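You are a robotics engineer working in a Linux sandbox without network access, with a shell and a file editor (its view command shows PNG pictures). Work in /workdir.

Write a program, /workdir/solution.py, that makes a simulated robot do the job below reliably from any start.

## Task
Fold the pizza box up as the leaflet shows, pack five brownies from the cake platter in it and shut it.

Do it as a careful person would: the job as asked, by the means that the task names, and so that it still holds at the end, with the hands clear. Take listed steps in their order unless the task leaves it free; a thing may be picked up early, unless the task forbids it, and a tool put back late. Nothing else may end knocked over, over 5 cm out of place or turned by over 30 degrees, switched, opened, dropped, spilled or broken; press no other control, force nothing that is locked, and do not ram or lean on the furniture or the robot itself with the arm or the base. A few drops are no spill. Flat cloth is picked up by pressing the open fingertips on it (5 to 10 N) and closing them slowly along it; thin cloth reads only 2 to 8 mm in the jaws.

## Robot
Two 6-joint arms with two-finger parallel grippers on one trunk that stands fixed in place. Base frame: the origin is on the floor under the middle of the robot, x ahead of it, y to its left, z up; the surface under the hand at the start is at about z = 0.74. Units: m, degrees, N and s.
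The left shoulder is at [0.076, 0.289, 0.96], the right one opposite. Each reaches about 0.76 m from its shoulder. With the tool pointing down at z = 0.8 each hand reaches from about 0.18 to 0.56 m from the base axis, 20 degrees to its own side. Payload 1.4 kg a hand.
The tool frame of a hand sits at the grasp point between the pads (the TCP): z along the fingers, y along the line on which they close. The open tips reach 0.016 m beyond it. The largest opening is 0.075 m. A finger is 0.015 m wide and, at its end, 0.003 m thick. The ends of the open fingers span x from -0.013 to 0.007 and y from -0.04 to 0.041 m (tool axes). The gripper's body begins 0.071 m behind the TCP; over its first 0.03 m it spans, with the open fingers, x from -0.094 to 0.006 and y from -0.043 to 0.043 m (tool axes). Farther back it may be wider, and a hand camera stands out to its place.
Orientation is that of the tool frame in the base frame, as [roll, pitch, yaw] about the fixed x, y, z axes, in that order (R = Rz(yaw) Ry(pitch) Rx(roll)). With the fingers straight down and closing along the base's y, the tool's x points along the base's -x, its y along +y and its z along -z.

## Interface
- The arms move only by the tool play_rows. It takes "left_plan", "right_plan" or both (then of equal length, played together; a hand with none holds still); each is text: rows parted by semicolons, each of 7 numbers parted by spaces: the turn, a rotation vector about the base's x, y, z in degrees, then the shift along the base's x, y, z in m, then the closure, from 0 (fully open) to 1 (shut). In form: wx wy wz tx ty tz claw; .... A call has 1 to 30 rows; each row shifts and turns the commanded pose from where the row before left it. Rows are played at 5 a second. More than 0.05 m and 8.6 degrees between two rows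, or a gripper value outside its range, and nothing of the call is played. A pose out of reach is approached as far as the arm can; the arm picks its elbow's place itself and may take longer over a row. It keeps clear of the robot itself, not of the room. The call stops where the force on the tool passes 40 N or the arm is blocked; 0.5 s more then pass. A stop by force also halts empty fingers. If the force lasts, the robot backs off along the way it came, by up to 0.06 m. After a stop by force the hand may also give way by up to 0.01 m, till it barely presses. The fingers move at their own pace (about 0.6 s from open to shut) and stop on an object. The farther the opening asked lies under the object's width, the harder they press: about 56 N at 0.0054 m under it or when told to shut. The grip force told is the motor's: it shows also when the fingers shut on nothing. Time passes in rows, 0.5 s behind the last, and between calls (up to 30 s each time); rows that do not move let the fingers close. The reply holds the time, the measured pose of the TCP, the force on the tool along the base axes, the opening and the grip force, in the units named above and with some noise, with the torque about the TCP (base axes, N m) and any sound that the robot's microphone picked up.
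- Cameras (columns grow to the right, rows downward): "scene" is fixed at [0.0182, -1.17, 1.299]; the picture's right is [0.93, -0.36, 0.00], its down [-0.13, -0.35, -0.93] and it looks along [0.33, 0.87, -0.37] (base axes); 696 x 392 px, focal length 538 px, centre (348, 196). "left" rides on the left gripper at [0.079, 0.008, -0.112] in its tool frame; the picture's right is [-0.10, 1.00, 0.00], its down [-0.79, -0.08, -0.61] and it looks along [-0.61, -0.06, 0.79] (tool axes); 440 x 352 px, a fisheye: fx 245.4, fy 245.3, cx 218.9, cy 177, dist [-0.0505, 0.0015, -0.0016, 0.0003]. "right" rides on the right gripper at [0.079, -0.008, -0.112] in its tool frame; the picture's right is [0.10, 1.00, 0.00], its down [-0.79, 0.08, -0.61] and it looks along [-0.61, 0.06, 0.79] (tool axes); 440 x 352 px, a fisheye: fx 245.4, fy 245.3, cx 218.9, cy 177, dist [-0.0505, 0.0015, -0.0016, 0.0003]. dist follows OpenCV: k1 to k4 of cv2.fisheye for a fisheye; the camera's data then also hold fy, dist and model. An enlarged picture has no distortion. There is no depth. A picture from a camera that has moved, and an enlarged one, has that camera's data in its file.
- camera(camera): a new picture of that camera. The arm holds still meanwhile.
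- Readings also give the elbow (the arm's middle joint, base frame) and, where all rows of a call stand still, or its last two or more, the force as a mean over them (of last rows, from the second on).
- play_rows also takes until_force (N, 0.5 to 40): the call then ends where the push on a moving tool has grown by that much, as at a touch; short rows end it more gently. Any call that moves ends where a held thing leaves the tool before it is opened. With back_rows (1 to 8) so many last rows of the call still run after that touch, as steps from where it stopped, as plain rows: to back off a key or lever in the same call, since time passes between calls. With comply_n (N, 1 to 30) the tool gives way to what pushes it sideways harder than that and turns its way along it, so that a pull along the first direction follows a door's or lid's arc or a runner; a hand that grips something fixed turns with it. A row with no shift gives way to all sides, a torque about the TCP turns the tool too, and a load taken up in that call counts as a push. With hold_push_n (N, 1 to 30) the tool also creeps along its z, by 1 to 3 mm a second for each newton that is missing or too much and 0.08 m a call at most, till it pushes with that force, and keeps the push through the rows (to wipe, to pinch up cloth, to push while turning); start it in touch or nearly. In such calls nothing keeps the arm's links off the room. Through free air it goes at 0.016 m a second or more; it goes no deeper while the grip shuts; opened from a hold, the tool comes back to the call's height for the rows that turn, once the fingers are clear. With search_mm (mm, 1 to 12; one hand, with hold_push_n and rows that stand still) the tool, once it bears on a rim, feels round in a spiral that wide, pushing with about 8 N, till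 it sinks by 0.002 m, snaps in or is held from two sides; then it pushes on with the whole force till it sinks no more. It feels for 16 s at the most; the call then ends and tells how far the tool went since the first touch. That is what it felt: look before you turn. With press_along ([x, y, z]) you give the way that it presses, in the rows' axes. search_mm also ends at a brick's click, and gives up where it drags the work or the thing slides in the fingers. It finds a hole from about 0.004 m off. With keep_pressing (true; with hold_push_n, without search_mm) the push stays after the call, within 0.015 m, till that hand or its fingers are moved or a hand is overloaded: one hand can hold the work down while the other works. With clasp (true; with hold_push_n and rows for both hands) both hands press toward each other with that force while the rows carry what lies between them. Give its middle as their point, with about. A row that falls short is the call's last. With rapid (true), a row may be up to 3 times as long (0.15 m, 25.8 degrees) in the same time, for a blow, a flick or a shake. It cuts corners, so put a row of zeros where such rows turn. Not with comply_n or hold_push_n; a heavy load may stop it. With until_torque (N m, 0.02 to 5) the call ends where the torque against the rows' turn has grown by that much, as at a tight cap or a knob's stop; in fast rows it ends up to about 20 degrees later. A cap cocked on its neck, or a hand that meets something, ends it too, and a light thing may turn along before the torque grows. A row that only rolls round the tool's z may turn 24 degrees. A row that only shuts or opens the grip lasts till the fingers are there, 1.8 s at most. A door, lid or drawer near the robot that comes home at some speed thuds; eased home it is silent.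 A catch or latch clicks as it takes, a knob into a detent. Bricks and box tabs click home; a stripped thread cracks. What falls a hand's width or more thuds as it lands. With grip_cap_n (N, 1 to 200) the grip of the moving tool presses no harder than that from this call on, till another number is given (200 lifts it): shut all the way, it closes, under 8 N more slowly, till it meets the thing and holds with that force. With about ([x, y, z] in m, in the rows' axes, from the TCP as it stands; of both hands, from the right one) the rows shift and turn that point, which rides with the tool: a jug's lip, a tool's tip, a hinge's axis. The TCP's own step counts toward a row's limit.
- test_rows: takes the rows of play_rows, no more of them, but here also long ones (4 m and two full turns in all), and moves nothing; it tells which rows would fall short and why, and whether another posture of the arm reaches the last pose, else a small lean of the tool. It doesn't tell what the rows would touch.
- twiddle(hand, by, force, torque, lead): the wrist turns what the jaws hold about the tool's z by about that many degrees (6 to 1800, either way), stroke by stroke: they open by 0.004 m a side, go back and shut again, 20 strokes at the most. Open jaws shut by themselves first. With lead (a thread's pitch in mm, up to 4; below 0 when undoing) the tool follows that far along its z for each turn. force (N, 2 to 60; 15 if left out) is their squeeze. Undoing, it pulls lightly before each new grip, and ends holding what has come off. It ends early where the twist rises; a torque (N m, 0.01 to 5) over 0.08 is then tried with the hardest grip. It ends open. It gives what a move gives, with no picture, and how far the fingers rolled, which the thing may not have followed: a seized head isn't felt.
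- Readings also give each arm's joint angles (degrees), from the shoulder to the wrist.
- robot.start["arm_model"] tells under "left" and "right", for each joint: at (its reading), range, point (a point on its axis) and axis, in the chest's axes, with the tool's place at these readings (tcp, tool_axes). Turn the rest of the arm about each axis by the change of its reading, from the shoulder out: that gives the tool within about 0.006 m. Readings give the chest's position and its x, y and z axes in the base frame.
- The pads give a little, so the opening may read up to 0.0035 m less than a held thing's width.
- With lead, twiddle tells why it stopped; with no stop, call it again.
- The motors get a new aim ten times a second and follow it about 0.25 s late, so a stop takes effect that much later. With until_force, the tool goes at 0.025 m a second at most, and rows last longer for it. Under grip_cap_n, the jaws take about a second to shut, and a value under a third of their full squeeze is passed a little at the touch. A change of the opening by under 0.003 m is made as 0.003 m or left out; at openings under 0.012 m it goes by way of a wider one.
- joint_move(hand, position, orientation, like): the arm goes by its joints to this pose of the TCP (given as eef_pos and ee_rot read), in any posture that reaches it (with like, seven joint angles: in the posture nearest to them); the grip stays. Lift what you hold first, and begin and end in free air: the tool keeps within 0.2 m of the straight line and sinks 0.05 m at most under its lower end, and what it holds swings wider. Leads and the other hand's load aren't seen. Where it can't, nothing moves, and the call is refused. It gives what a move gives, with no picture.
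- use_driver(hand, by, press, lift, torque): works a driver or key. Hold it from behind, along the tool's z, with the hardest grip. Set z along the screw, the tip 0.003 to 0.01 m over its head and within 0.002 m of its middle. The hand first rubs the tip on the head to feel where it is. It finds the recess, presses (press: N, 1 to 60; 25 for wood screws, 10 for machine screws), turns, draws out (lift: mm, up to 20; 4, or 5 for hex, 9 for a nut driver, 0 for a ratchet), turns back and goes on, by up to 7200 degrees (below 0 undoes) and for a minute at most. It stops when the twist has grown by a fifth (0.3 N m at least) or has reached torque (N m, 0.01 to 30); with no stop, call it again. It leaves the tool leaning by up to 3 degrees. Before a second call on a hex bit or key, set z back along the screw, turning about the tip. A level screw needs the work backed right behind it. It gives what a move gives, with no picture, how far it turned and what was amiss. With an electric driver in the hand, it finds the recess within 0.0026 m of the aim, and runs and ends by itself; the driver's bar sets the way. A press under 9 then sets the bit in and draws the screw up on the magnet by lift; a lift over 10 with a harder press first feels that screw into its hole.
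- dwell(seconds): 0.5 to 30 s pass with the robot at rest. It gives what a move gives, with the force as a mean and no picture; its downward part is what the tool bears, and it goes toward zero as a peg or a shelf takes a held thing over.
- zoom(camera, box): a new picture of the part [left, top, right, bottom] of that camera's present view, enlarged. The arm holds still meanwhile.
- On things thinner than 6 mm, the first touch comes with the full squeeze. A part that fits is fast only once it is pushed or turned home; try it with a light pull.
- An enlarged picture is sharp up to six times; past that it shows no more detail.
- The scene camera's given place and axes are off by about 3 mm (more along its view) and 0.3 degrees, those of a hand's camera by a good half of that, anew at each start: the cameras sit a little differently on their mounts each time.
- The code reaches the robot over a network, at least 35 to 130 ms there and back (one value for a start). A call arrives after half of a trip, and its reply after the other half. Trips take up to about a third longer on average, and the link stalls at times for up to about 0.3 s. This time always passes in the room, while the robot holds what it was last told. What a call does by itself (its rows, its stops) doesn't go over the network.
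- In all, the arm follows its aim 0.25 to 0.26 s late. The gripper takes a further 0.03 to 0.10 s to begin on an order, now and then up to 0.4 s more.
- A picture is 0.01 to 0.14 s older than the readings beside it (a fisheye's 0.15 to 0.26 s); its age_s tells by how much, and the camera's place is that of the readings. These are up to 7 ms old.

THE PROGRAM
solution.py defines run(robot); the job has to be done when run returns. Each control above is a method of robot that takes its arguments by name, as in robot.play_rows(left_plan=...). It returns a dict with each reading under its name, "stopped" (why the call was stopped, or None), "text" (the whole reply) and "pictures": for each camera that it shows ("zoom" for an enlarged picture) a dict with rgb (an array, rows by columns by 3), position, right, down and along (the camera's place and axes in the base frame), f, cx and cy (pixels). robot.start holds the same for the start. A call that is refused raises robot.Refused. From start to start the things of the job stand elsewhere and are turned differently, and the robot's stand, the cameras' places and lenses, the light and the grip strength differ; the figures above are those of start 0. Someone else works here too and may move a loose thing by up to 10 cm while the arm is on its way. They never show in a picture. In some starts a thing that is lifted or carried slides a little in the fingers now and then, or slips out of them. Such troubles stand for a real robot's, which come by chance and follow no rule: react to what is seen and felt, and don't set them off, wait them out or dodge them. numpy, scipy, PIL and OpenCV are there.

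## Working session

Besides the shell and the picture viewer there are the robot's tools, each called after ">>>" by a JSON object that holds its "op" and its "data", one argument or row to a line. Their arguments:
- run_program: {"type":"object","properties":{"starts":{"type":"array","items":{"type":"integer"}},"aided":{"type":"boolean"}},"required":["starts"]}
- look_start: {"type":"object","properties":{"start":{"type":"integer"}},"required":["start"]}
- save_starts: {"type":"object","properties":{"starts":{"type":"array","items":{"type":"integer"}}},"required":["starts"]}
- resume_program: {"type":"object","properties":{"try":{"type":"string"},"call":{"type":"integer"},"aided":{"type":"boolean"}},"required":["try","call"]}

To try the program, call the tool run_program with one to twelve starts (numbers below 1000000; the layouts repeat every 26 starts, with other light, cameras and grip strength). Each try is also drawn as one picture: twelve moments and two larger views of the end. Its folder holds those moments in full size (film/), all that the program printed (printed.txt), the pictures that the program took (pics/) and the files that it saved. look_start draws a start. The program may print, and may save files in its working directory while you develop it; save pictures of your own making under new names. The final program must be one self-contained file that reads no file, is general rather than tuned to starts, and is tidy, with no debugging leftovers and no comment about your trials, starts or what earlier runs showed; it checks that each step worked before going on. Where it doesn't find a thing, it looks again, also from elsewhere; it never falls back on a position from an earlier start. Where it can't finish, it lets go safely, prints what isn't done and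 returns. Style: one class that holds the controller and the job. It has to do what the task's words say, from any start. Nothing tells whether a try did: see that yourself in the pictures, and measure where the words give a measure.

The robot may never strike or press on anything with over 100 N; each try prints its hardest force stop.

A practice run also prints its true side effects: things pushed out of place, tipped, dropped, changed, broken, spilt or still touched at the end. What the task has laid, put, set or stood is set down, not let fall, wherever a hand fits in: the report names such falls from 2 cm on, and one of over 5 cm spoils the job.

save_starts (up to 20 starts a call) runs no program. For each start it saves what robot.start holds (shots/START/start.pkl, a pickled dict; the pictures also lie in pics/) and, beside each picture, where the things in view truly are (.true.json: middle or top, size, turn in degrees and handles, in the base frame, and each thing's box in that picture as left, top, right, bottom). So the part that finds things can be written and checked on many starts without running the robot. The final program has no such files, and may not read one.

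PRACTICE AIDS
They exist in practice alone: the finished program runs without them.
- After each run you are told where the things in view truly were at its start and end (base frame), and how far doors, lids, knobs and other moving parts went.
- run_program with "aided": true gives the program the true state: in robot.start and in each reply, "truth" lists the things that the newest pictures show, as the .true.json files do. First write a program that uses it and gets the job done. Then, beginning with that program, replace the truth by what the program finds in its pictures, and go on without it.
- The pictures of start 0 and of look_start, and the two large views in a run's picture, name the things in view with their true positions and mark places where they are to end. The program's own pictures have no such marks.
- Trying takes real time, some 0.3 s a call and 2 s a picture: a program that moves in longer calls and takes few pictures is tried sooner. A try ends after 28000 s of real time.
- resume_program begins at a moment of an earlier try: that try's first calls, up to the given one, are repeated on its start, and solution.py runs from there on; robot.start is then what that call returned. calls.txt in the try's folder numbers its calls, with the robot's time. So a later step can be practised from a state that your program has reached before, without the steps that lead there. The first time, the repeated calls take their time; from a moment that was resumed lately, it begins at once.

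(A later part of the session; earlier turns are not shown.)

```bash
cd /workdir; ls; ls src dev; wc -l src/*.py
```

```text
dev
pics
runs
shots
solution.py
src
start0
dev:
cal1.pkl
cal1.py
cal2.py
cal20.pkl
cal3.py
exp0.py
fake.py
flap.py
kin0.py
ko.py
leaflet.png
lg.sh
lib0.py
lib1.py
lib2.py
mk.sh
mont.py
old
ov.py
pinch0.py
show.py
snap.py
stitch.py
strokes.py
top.png
vis0.py
wrap.py

src:
a_head.py
b_see.py
c_move.py
d_job.py
e_two.py
f_wall.py
g_lid.py
h_pack.py
i_shut.py
  338 src/a_head.py
  241 src/b_see.py
  186 src/c_move.py
  182 src/d_job.py
  160 src/e_two.py
   58 src/f_wall.py
  131 src/g_lid.py
  169 src/h_pack.py
   50 src/i_shut.py
 1515 total
```

```bash
cd /workdir; cat src/a_head.py
```

```text
"""Fold a pizza box from its flat blank, pack five brownies in it and shut it.

Frames: "base" is the robot's frame. The "box" frame sits on the table under the middle of the box's floor,
with X across the box (away from the robot), Y toward its front wall and Z up. Lengths are in m, forces in N,
angles in degrees except in the arm's joints and in the estimator's state, which are in radians.
"""
import re
from collections import namedtuple
from functools import partial
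from itertools import product

import cv2
import numpy as np
from scipy.ndimage import center_of_mass, map_coordinates
from scipy.spatial.transform import Rotation

HANDS = ('left', 'right')
OTHER = {'left': 'right', 'right': 'left'}
X, Y, Z = np.eye(3)
TABLE = 0.74
CARD = 0.003
OPEN = 0.075
TIP = np.array([-0.001, 0, 0.016])      # between the fingers' ends, in the tool frame
NONE = np.zeros(3)


# ---------------------------------------------------------------- rotations

def vec(*values):
    return np.array(values, float)


def spin(rotvec):
    """Rotation matrix of a rotation vector in radians. Like the functions of the arms, it also takes stacks."""
    rotvec = np.asarray(rotvec, float)
    return Rotation.from_rotvec(rotvec.reshape(-1, 3)).as_matrix().reshape(*rotvec.shape, 3)


def turn(axis, degrees):
    return spin(np.radians(degrees)[..., None] * axis)


def apply(matrix, vector):
    return (matrix @ vector[..., None])[..., 0]


def undo(matrix):
    return np.swapaxes(matrix, -1, -2)


def rotvec_of(matrix):
    return Rotation.from_matrix(matrix).as_rotvec()


def cos(degrees):
    return np.cos(np.radians(degrees))


def sin(degrees):
    return np.sin(np.radians(degrees))


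def attitude(yaw=0, pitch=0, roll=0):
    """Tool pointing down. At yaw 0 it closes along Y, with its camera toward -X; pitch swings the tips to +X."""
    return turn(Z, yaw) @ turn(Y, -pitch) @ turn(X, roll) @ np.diag([-1.0, 1.0, -1.0])


# ---------------------------------------------------------------- the arms

UPPER_ARM, FOREARM, WRIST, ELBOW_BEND = 0.264, 0.25224, 0.074, np.radians(13.76)
WRIST_TO_TCP = vec(0.044, 0, 0.1663)
JOINT_RANGE = np.radians([[-148, 148], [-88, 118], [2, 175], [-88, 88], [-88, 88], [-118, 118]])
STIFFNESS = vec(80, 80, 80, 10, 10, 10)                    # of the motors, N m / rad
BORNE = np.triu(np.ones((6, 6))) * vec(0, 1.5, 1.0, 0.45, 0.4, 0.8)      # the links' masses that each joint bears
FLEX = 0.07                                                # of the links, as a share of the motors' give
MOST_STRAIN = 0.084                                        # a command farther from the tool counts as a blocked arm
FRICTION_LAG = np.radians([0.2, 0.6, 0.5, 0.3, 0.4, 0.35])
# The robot keeps the commanded hand (these points of it, in the tool frame) away from a ledge of its trunk.
HULL = np.array([[x, side * y, z] for side in (-1, 1) for x, y, z in (
    (0.004, 0.04, 0.012), (0.004, 0.05, -0.03), (-0.035, 0.054, -0.029), (-0.093, 0.06, -0.063), (0.004, 0.061, -0.058),
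    (-0.092, 0.023, -0.095), (0.004, 0.035, -0.104), (0.042, 0.003, -0.135), (0.097, 0.002, -0.124), (-0.052, 0.036, -0.203))])
LEDGE = vec(0, 0, 0.8295), vec(0.144, 1, 0.0255)           # its middle and half size
COLUMN = vec(0, 0, -0.03), vec(0.05, 0.06, 0.09)           # the same for the foot of each arm, from its root
POLE = vec(-0.055, 0)                                      # an upright between the arms
LEDGE_GAP = 0.024
CORNERS = np.array([corner for corner in product((-1, 0, 1), repeat=3) if corner.count(0) < 2])


# Middles and half sizes of the boxes round a hand, in its tool frame, that the other arm is kept out of.
BULK = (np.array([[-0.0365, 0, -0.039], [-0.045, 0, -0.1325], [0.0625, 0, -0.1325]]),
        np.array([[0.0485, 0.024, 0.051], [0.055, 0.055, 0.0525], [0.0525, 0.015, 0.0275]]))


def outside(points, middle, half):
    """How far points are from a box."""
    x, y, z = (np.abs(points[..., k] - middle[..., k]) - half[..., k] for k in range(3))
    return np.sqrt(sum(np.maximum(part, 0) ** 2 for part in (x, y, z))) + np.minimum(np.maximum(np.maximum(x, y), z), 0)


def finger_faces(width):
    """The wedge that holds both fingers, in the tool frame: outward normals and their distances."""
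    normals = np.array([[0, 0, 1], [1, 0, 0], [-1, 0, 0.6], [0, 1, 0.2], [0, -1, 0.2], [0, 0, -1]])
    lengths = np.linalg.norm(normals, axis=1)
    return normals / lengths[:, None], vec(0.016, 0.007, 0.0196, width / 2 + 0.0062, width / 2 + 0.0062, 0.071) / lengths


def forward(root, q):
    """TCP position and orientation, Jacobian, the joints' torque from the arm's weight, and the forearm's ends."""
    q = np.moveaxis(q, -1, 0)[..., None]
    swing = spin(q[0] * Z)
    outward, across, up = swing[..., 0], swing[..., 1], swing[..., 2]
    shoulder = root + 0.02 * outward
    elbow = shoulder + UPPER_ARM * (np.sin(q[1]) * outward + np.cos(q[1]) * Z)
    slope = q[1] + q[2] - ELBOW_BEND
    wrist = elbow + FOREARM * (np.sin(slope) * outward + np.cos(slope) * Z)
    link = swing @ spin((q[1] + q[2] + q[3]) * Y)
    centre = wrist + WRIST * link[..., 2]
    tool = link @ spin(q[4] * X) @ spin(q[5] * Z)
    tcp = centre + tool @ WRIST_TO_TCP
    points = np.stack([shoulder - 0.02 * outward, shoulder, elbow, wrist, centre, centre], -2)
    axes = np.stack([up, across, across, across, link[..., 0], tool[..., 2]], -2)
    jacobian = undo(np.concatenate([np.cross(axes, tcp[..., None, :] - points), axes], -1))
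    middles = np.stack([shoulder, (shoulder + elbow) / 2, (elbow + wrist) / 2, centre, centre, (centre + tcp) / 2], -2)
    moments = BORNE @ middles - BORNE.sum(1)[:, None] * points
    return tcp, tool, jacobian, (np.cross(moments, -9.8 * Z) * axes).sum(-1), points[..., 2:4, :]


def inverse(root, tcp, tool):
    """Joint angles for a TCP pose, and how many m of reach are to spare."""
    x, y, z = np.moveaxis(tcp - tool @ WRIST_TO_TCP - root, -1, 0)
    swing = np.arctan2(y, x)
    local = spin(-swing[..., None] * Z) @ tool
    pitch = np.arctan2(local[..., 0, 2], local[..., 2, 2]) % (2 * np.pi)
    out, up = np.hypot(x, y) - 0.02 - WRIST * np.sin(pitch), z - WRIST * np.cos(pitch)
    bend = np.arccos(np.clip((out ** 2 + up ** 2 - UPPER_ARM ** 2 - FOREARM ** 2) / (2 * UPPER_ARM * FOREARM), -1, 1))
    shoulder = np.arctan2(out, up) - np.arctan2(FOREARM * np.sin(bend), UPPER_ARM + FOREARM * np.cos(bend))
    elbow = bend + ELBOW_BEND
    q = np.stack([swing, shoulder, elbow, pitch - shoulder - elbow, -np.arcsin(np.clip(local[..., 1, 2], -1, 1)),
                  np.arctan2(local[..., 1, 0], local[..., 1, 1])], -1)
    return q, UPPER_ARM + FOREARM - np.hypot(out, up)


# ---------------------------------------------------------------- the blank

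Panel = namedtuple('Panel', 'parent hinge outward outline')


def make_panels():
    """The blank's panels as it lies flat, parents before their children."""
    def both(*half):
        return list(half) + [(-x, y) for x, y in half[::-1]]

    panels = {
        'floor': (None, (0, 0), (0, 1), both((0.0964, 0.1015), (0.0964, -0.1015))),
        'front wall': ('floor', (0, 0.1015), (0, 1), both((0.098, 0.1525), (0.098, 0.1015))),
        'wall top': ('front wall', (0, 0.1525), (0, 1), both((0.094, 0.1593), (0.094, 0.1525))),
        'inner wall': ('wall top', (0, 0.1593), (0, 1), both(
            (0.035, 0.2075), (0.037, 0.2105), (0.07, 0.2105), (0.072, 0.2075), (0.094, 0.2075), (0.094, 0.1593))),
        'back wall': ('floor', (0, -0.1015), (0, -1), both((0.097, -0.1015), (0.097, -0.1525))),
        'lid': ('back wall', (0, -0.1525), (0, -1), both((0.0935, -0.1525), (0.0935, -0.3457))),
        'flap': ('lid', (0, -0.3457), (0, -1), both((0.088, -0.3457), (0.076, -0.3887))),
    }
    for side, k in (('far', 1), ('near', -1)):
        for name, parent, hinge, outward, outline in (
                ('side', 'floor', (0.0964, 0), (1, 0),
                 [(0.0964, 0.099), (0.148, 0.099), (0.148, -0.099), (0.0964, -0.099)]),
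                ('front ear', side + ' side', (0.123, 0.098), (0, 1),
                 [(0.0995, 0.098), (0.0995, 0.1597), (0.136, 0.1597), (0.146, 0.14), (0.146, 0.098)]),
                ('back ear', side + ' side', (0.123, -0.098), (0, -1),
                 [(0.0995, -0.098), (0.0995, -0.157), (0.136, -0.157), (0.146, -0.137), (0.146, -0.098)]),
                ('wing', 'lid', (0.092, -0.265), (1, 0),
                 [(0.092, -0.159), (0.101, -0.1605), (0.109, -0.1655), (0.118, -0.1745), (0.1275, -0.1885),
                  (0.1355, -0.205), (0.1355, -0.322), (0.092, -0.34)])):
            panels[side + ' ' + name] = (parent, (k * hinge[0], hinge[1]), (k * outward[0], outward[1]),
                                         [(k * x, y) for x, y in outline])
    return {name: Panel(parent, vec(*hinge, 0), vec(*outward, 0), np.c_[outline, np.zeros(len(outline))])
            for name, (parent, hinge, outward, outline) in panels.items()}


def make_rim(spacing=0.005):
    """Points along all the panels' edges: panel number, place, direction along and out of the edge."""
    rim = []
    for number, panel in enumerate(PANELS.values()):
        corners = panel.outline
        sense = np.sign(np.cross(corners, np.roll(corners, -1, 0)).sum())
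        for a, b in zip(corners, np.roll(corners, -1, 0)):
            length = np.linalg.norm(b - a)
            count, along = int(length / spacing), (b - a) / length
            rim += [(number, a + (b - a) * (i + 0.5) / count, along, sense * np.cross(along, Z)) for i in range(count)]
    return [np.array(column) for column in zip(*rim)]


def make_stencils():
    """Each panel's shape on a grid of 1 mm, with the flat blank's origin at (400, 400)."""
    stencils = np.zeros((len(PANELS), 800, 800), np.uint8)
    for stencil, panel in zip(stencils, PANELS.values()):
        cv2.fillPoly(stencil, [np.round(panel.outline[:, :2] * 1000 + 400).astype(np.int32)], 1)
    return stencils.astype(bool)


def hangs_on(name, hinge):
    return name is not None and (name == hinge or hangs_on(PANELS[name].parent, hinge))


PANELS = make_panels()
NAMES = list(PANELS)
HINGES = NAMES[1:]
MOVED_BY = np.array([[hangs_on(name, hinge) for hinge in HINGES] for name in NAMES])
RIM_PANEL, RIM_POINT, RIM_ALONG, RIM_OUT = make_rim()
STENCILS = make_stencils()


def fold_blank(angles):
    """Rotation and shift that take each panel from the flat blank into the box frame, for hinge angles in rad."""
    turns, shifts = [np.eye(3)], [CARD / 2 * Z]
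    for name, angle in zip(HINGES, angles):
        panel = PANELS[name]
        parent = NAMES.index(panel.parent)
        local = spin(angle * np.cross(panel.outward, Z))
        turns.append(turns[parent] @ local)
        shifts.append(shifts[parent] + turns[parent] @ (panel.hinge - local @ panel.hinge))
    return np.array(turns), np.array(shifts)


def cast(shape, origin, rays):
    """How far along each ray the first panel is met, in units of the ray's length; inf where there is none."""
    nearest = np.full(len(rays), np.inf)
    for stencil, rotation, shift in zip(STENCILS, *shape):
        start, way = (origin - shift) @ rotation, rays @ rotation
        reach = -start[2] / np.where(np.abs(way[:, 2]) < 1e-9, 1e-9, way[:, 2])
        cell = np.clip((start[:2] + reach[:, None] * way[:, :2]) * 1000 + 400.5, 0, 799).astype(int)
        nearest = np.where(stencil[cell[:, 1], cell[:, 0]] & (reach > 0), np.minimum(nearest, reach), nearest)
    return nearest


def outline_from(shape, eye):
    """The edge points that are seen from eye: panel number, place, direction along the edge, and whether the
    surroundings rather than more card lie behind them."""
    turns, shifts = shape[0][RIM_PANEL], shape[1][RIM_PANEL]
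    point, along, out = (np.einsum('nij,nj->ni', turns, v) for v in (RIM_POINT, RIM_ALONG, RIM_OUT))
    point, normal = point + shifts, turns[:, :, 2]
    aside = np.cross(along, point - eye)
    aside *= (np.where((aside * out).sum(1) < 0, -1, 1) / np.linalg.norm(aside, axis=1))[:, None]
    distance = np.linalg.norm(point - eye, axis=1)
    margin = (0.001 + distance * 0.012)[:, None] * aside
    outside, inside = (cast(shape, eye, point + k * margin - eye) for k in (1, -1))
    gap = 0.012 / distance
    seen = (outside > 1 + gap) & (inside > 1 - gap) & np.isfinite(inside)
    point = point + CARD / 2 * np.sign((aside * normal).sum(1))[:, None] * normal
    return RIM_PANEL[seen], point[seen], aside[seen], along[seen], np.isinf(outside[seen])


# ---------------------------------------------------------------- pictures

def project(picture, points):
    """Pixels of points that are given in the axes of a fisheye camera."""
    radius = np.hypot(points[..., 0], points[..., 1]) + 1e-12
    angle = np.arctan2(radius, points[..., 2])
    scale = angle * np.polyval([*picture['dist'][::-1], 1], angle ** 2) / radius
    return np.stack([picture['f'] * points[..., 0] * scale + picture['cx'],
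                     picture['fy'] * points[..., 1] * scale + picture['cy']], -1)


def sample(image, pixels):
    return map_coordinates(image, [pixels[..., 1], pixels[..., 0]], order=1, cval=0)


def colour_planes(rgb):
    """Red minus blue, the same as a share of both, and brightness."""
    smooth = cv2.GaussianBlur(rgb.astype(np.float32), (0, 0), 0.7)
    red, blue = smooth[..., 0], smooth[..., 2]
    return red - blue, (red - blue) / (red + blue + 8), smooth.max(2)


def find_edges(planes, pixels, normals, reach):
    """Look along each normal for the step from card to its surroundings: offset, found, and open to view."""
    steps = np.arange(-reach - 3, reach + 3.01, 0.5)
    lines = pixels[:, None] + steps[:, None] * normals[:, None]
    tint, warmth, light = (sample(plane, lines) for plane in planes)
    drop = tint[:, 4:-8] - tint[:, 8:-4]
    valid = (warmth[:, :-12] > 0.14) & (warmth[:, 12:] < 0.12) & (light[:, 12:] > DARK)
    best = (drop * valid * (1 - 0.3 * np.abs(steps[6:-6]) / reach)).argmax(1)
    rows, inner = np.arange(len(best)), np.clip(best, 1, drop.shape[1] - 2)
    before, peak, after = (drop[rows, inner + k] for k in (-1, 0, 1))
    offset = steps[inner + 6] + 0.5 * np.clip(0.5 * (before - after) / np.minimum(before - 2 * peak + after, -1e-3), -1, 1)
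    middle = len(steps) // 2
    clear = (light[:, middle + 6] > DARK) & ((light[:, middle - 6] > DARK) | (warmth[:, middle - 6] > 0.14))
    return offset, valid[rows, inner] & (peak > 10) & (best == inner), clear


def find_fingertip(planes, pixel):
    """Apex of the dark finger that ends near pixel, or None unless it stands out against card all round."""
    left, top = np.round(pixel).astype(int) - 14
    _, warmth, light = (cv2.resize(plane[top:top + 28, left:left + 28], None, fx=4, fy=4) for plane in planes)
    ground, finger = np.median(light[:16]), np.percentile(light[-16:], 10)
    dark = light < (ground + finger) / 2
    if ground < finger + 60 or dark[:16].any() or np.mean(warmth[~dark] > 0.14) < 0.93:
        return None
    labels = cv2.connectedComponents(dark.astype(np.uint8))[1]
    rows, columns = np.nonzero(labels == np.bincount(labels[dark]).argmax())
    return vec(left + (columns[rows < rows.min() + 4].mean() + 0.5) / 4 - 0.5, top + rows.min() / 4 - 0.5)


def find_cake(rgb):
    """Where a picture shows a brownie's top, which is redder than card."""
    red, green, blue = np.moveaxis(cv2.GaussianBlur(rgb.astype(np.float32), (0, 0), 1), -1, 0)
    return ((red - blue > 0.14 * (red + blue)) & (green - blue < 0.44 * (red - blue)) & (red > 70)).astype(np.float32)


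def find_squares(mask, side):
    """Squares of this side in a mask: row, column, turn in degrees, and how well each stands out (1 at the best)."""
    half = side
    inside = np.abs(np.indices((2 * half + 1,) * 2) - half).max(0) / (side / 2)
    template = (np.clip((1 - inside) * side / 2 + 0.5, 0, 1) * 2 - (inside < 1.3)).astype(np.float32) / side ** 2
    yaws = np.arange(-42, 46, 3)
    scores = np.array([cv2.filter2D(mask, -1, cv2.warpAffine(template, cv2.getRotationMatrix2D((half, half), float(yaw), 1),
                                                             template.shape)) for yaw in yaws])
    best, found = scores.max(0), []
    while best.max() > 0.45:
        row, column = np.unravel_index(best.argmax(), best.shape)
        peak = np.maximum(best - best.max() + 0.04, 0) * (np.abs(np.indices(best.shape).T - (row, column)).max(-1).T < side / 3)
        found.append((*center_of_mass(peak), yaws[scores[:, row, column].argmax()], best.max()))
        cv2.circle(best, (int(column), int(row)), int(0.85 * side), 0, -1)
    return np.reshape(found, (-1, 4))


DARK = 75
BROWNIE = vec(0.048, 0.048, 0.02)
PLATTER = 0.007                     # how high the brownies lie on it

# The estimator's state. Per arm: joint offsets, sag per N m, shift of its root, shift and turn of its camera.
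ARM = {'left': slice(0, 21), 'right': slice(21, 42)}
ARM_SPREAD = np.r_[np.radians([2, 2, 2, 4, 3, 3]), 0, 0.002, 0.002, 0.008, 0.008, 0.004, [0.006] * 3, [0.002] * 3, [0.004] * 3]
BOX = slice(42, 45)                 # x, y and yaw of the box frame
FOLDS = slice(45, 59)               # the hinges' angles
WOBBLE = slice(59, 65)              # what the arm's model misses in a single picture
TILT = 65                           # how far the box is tipped on its front edge
WOBBLE_SPREAD = np.r_[[0.001] * 3, [0.004] * 3]
```

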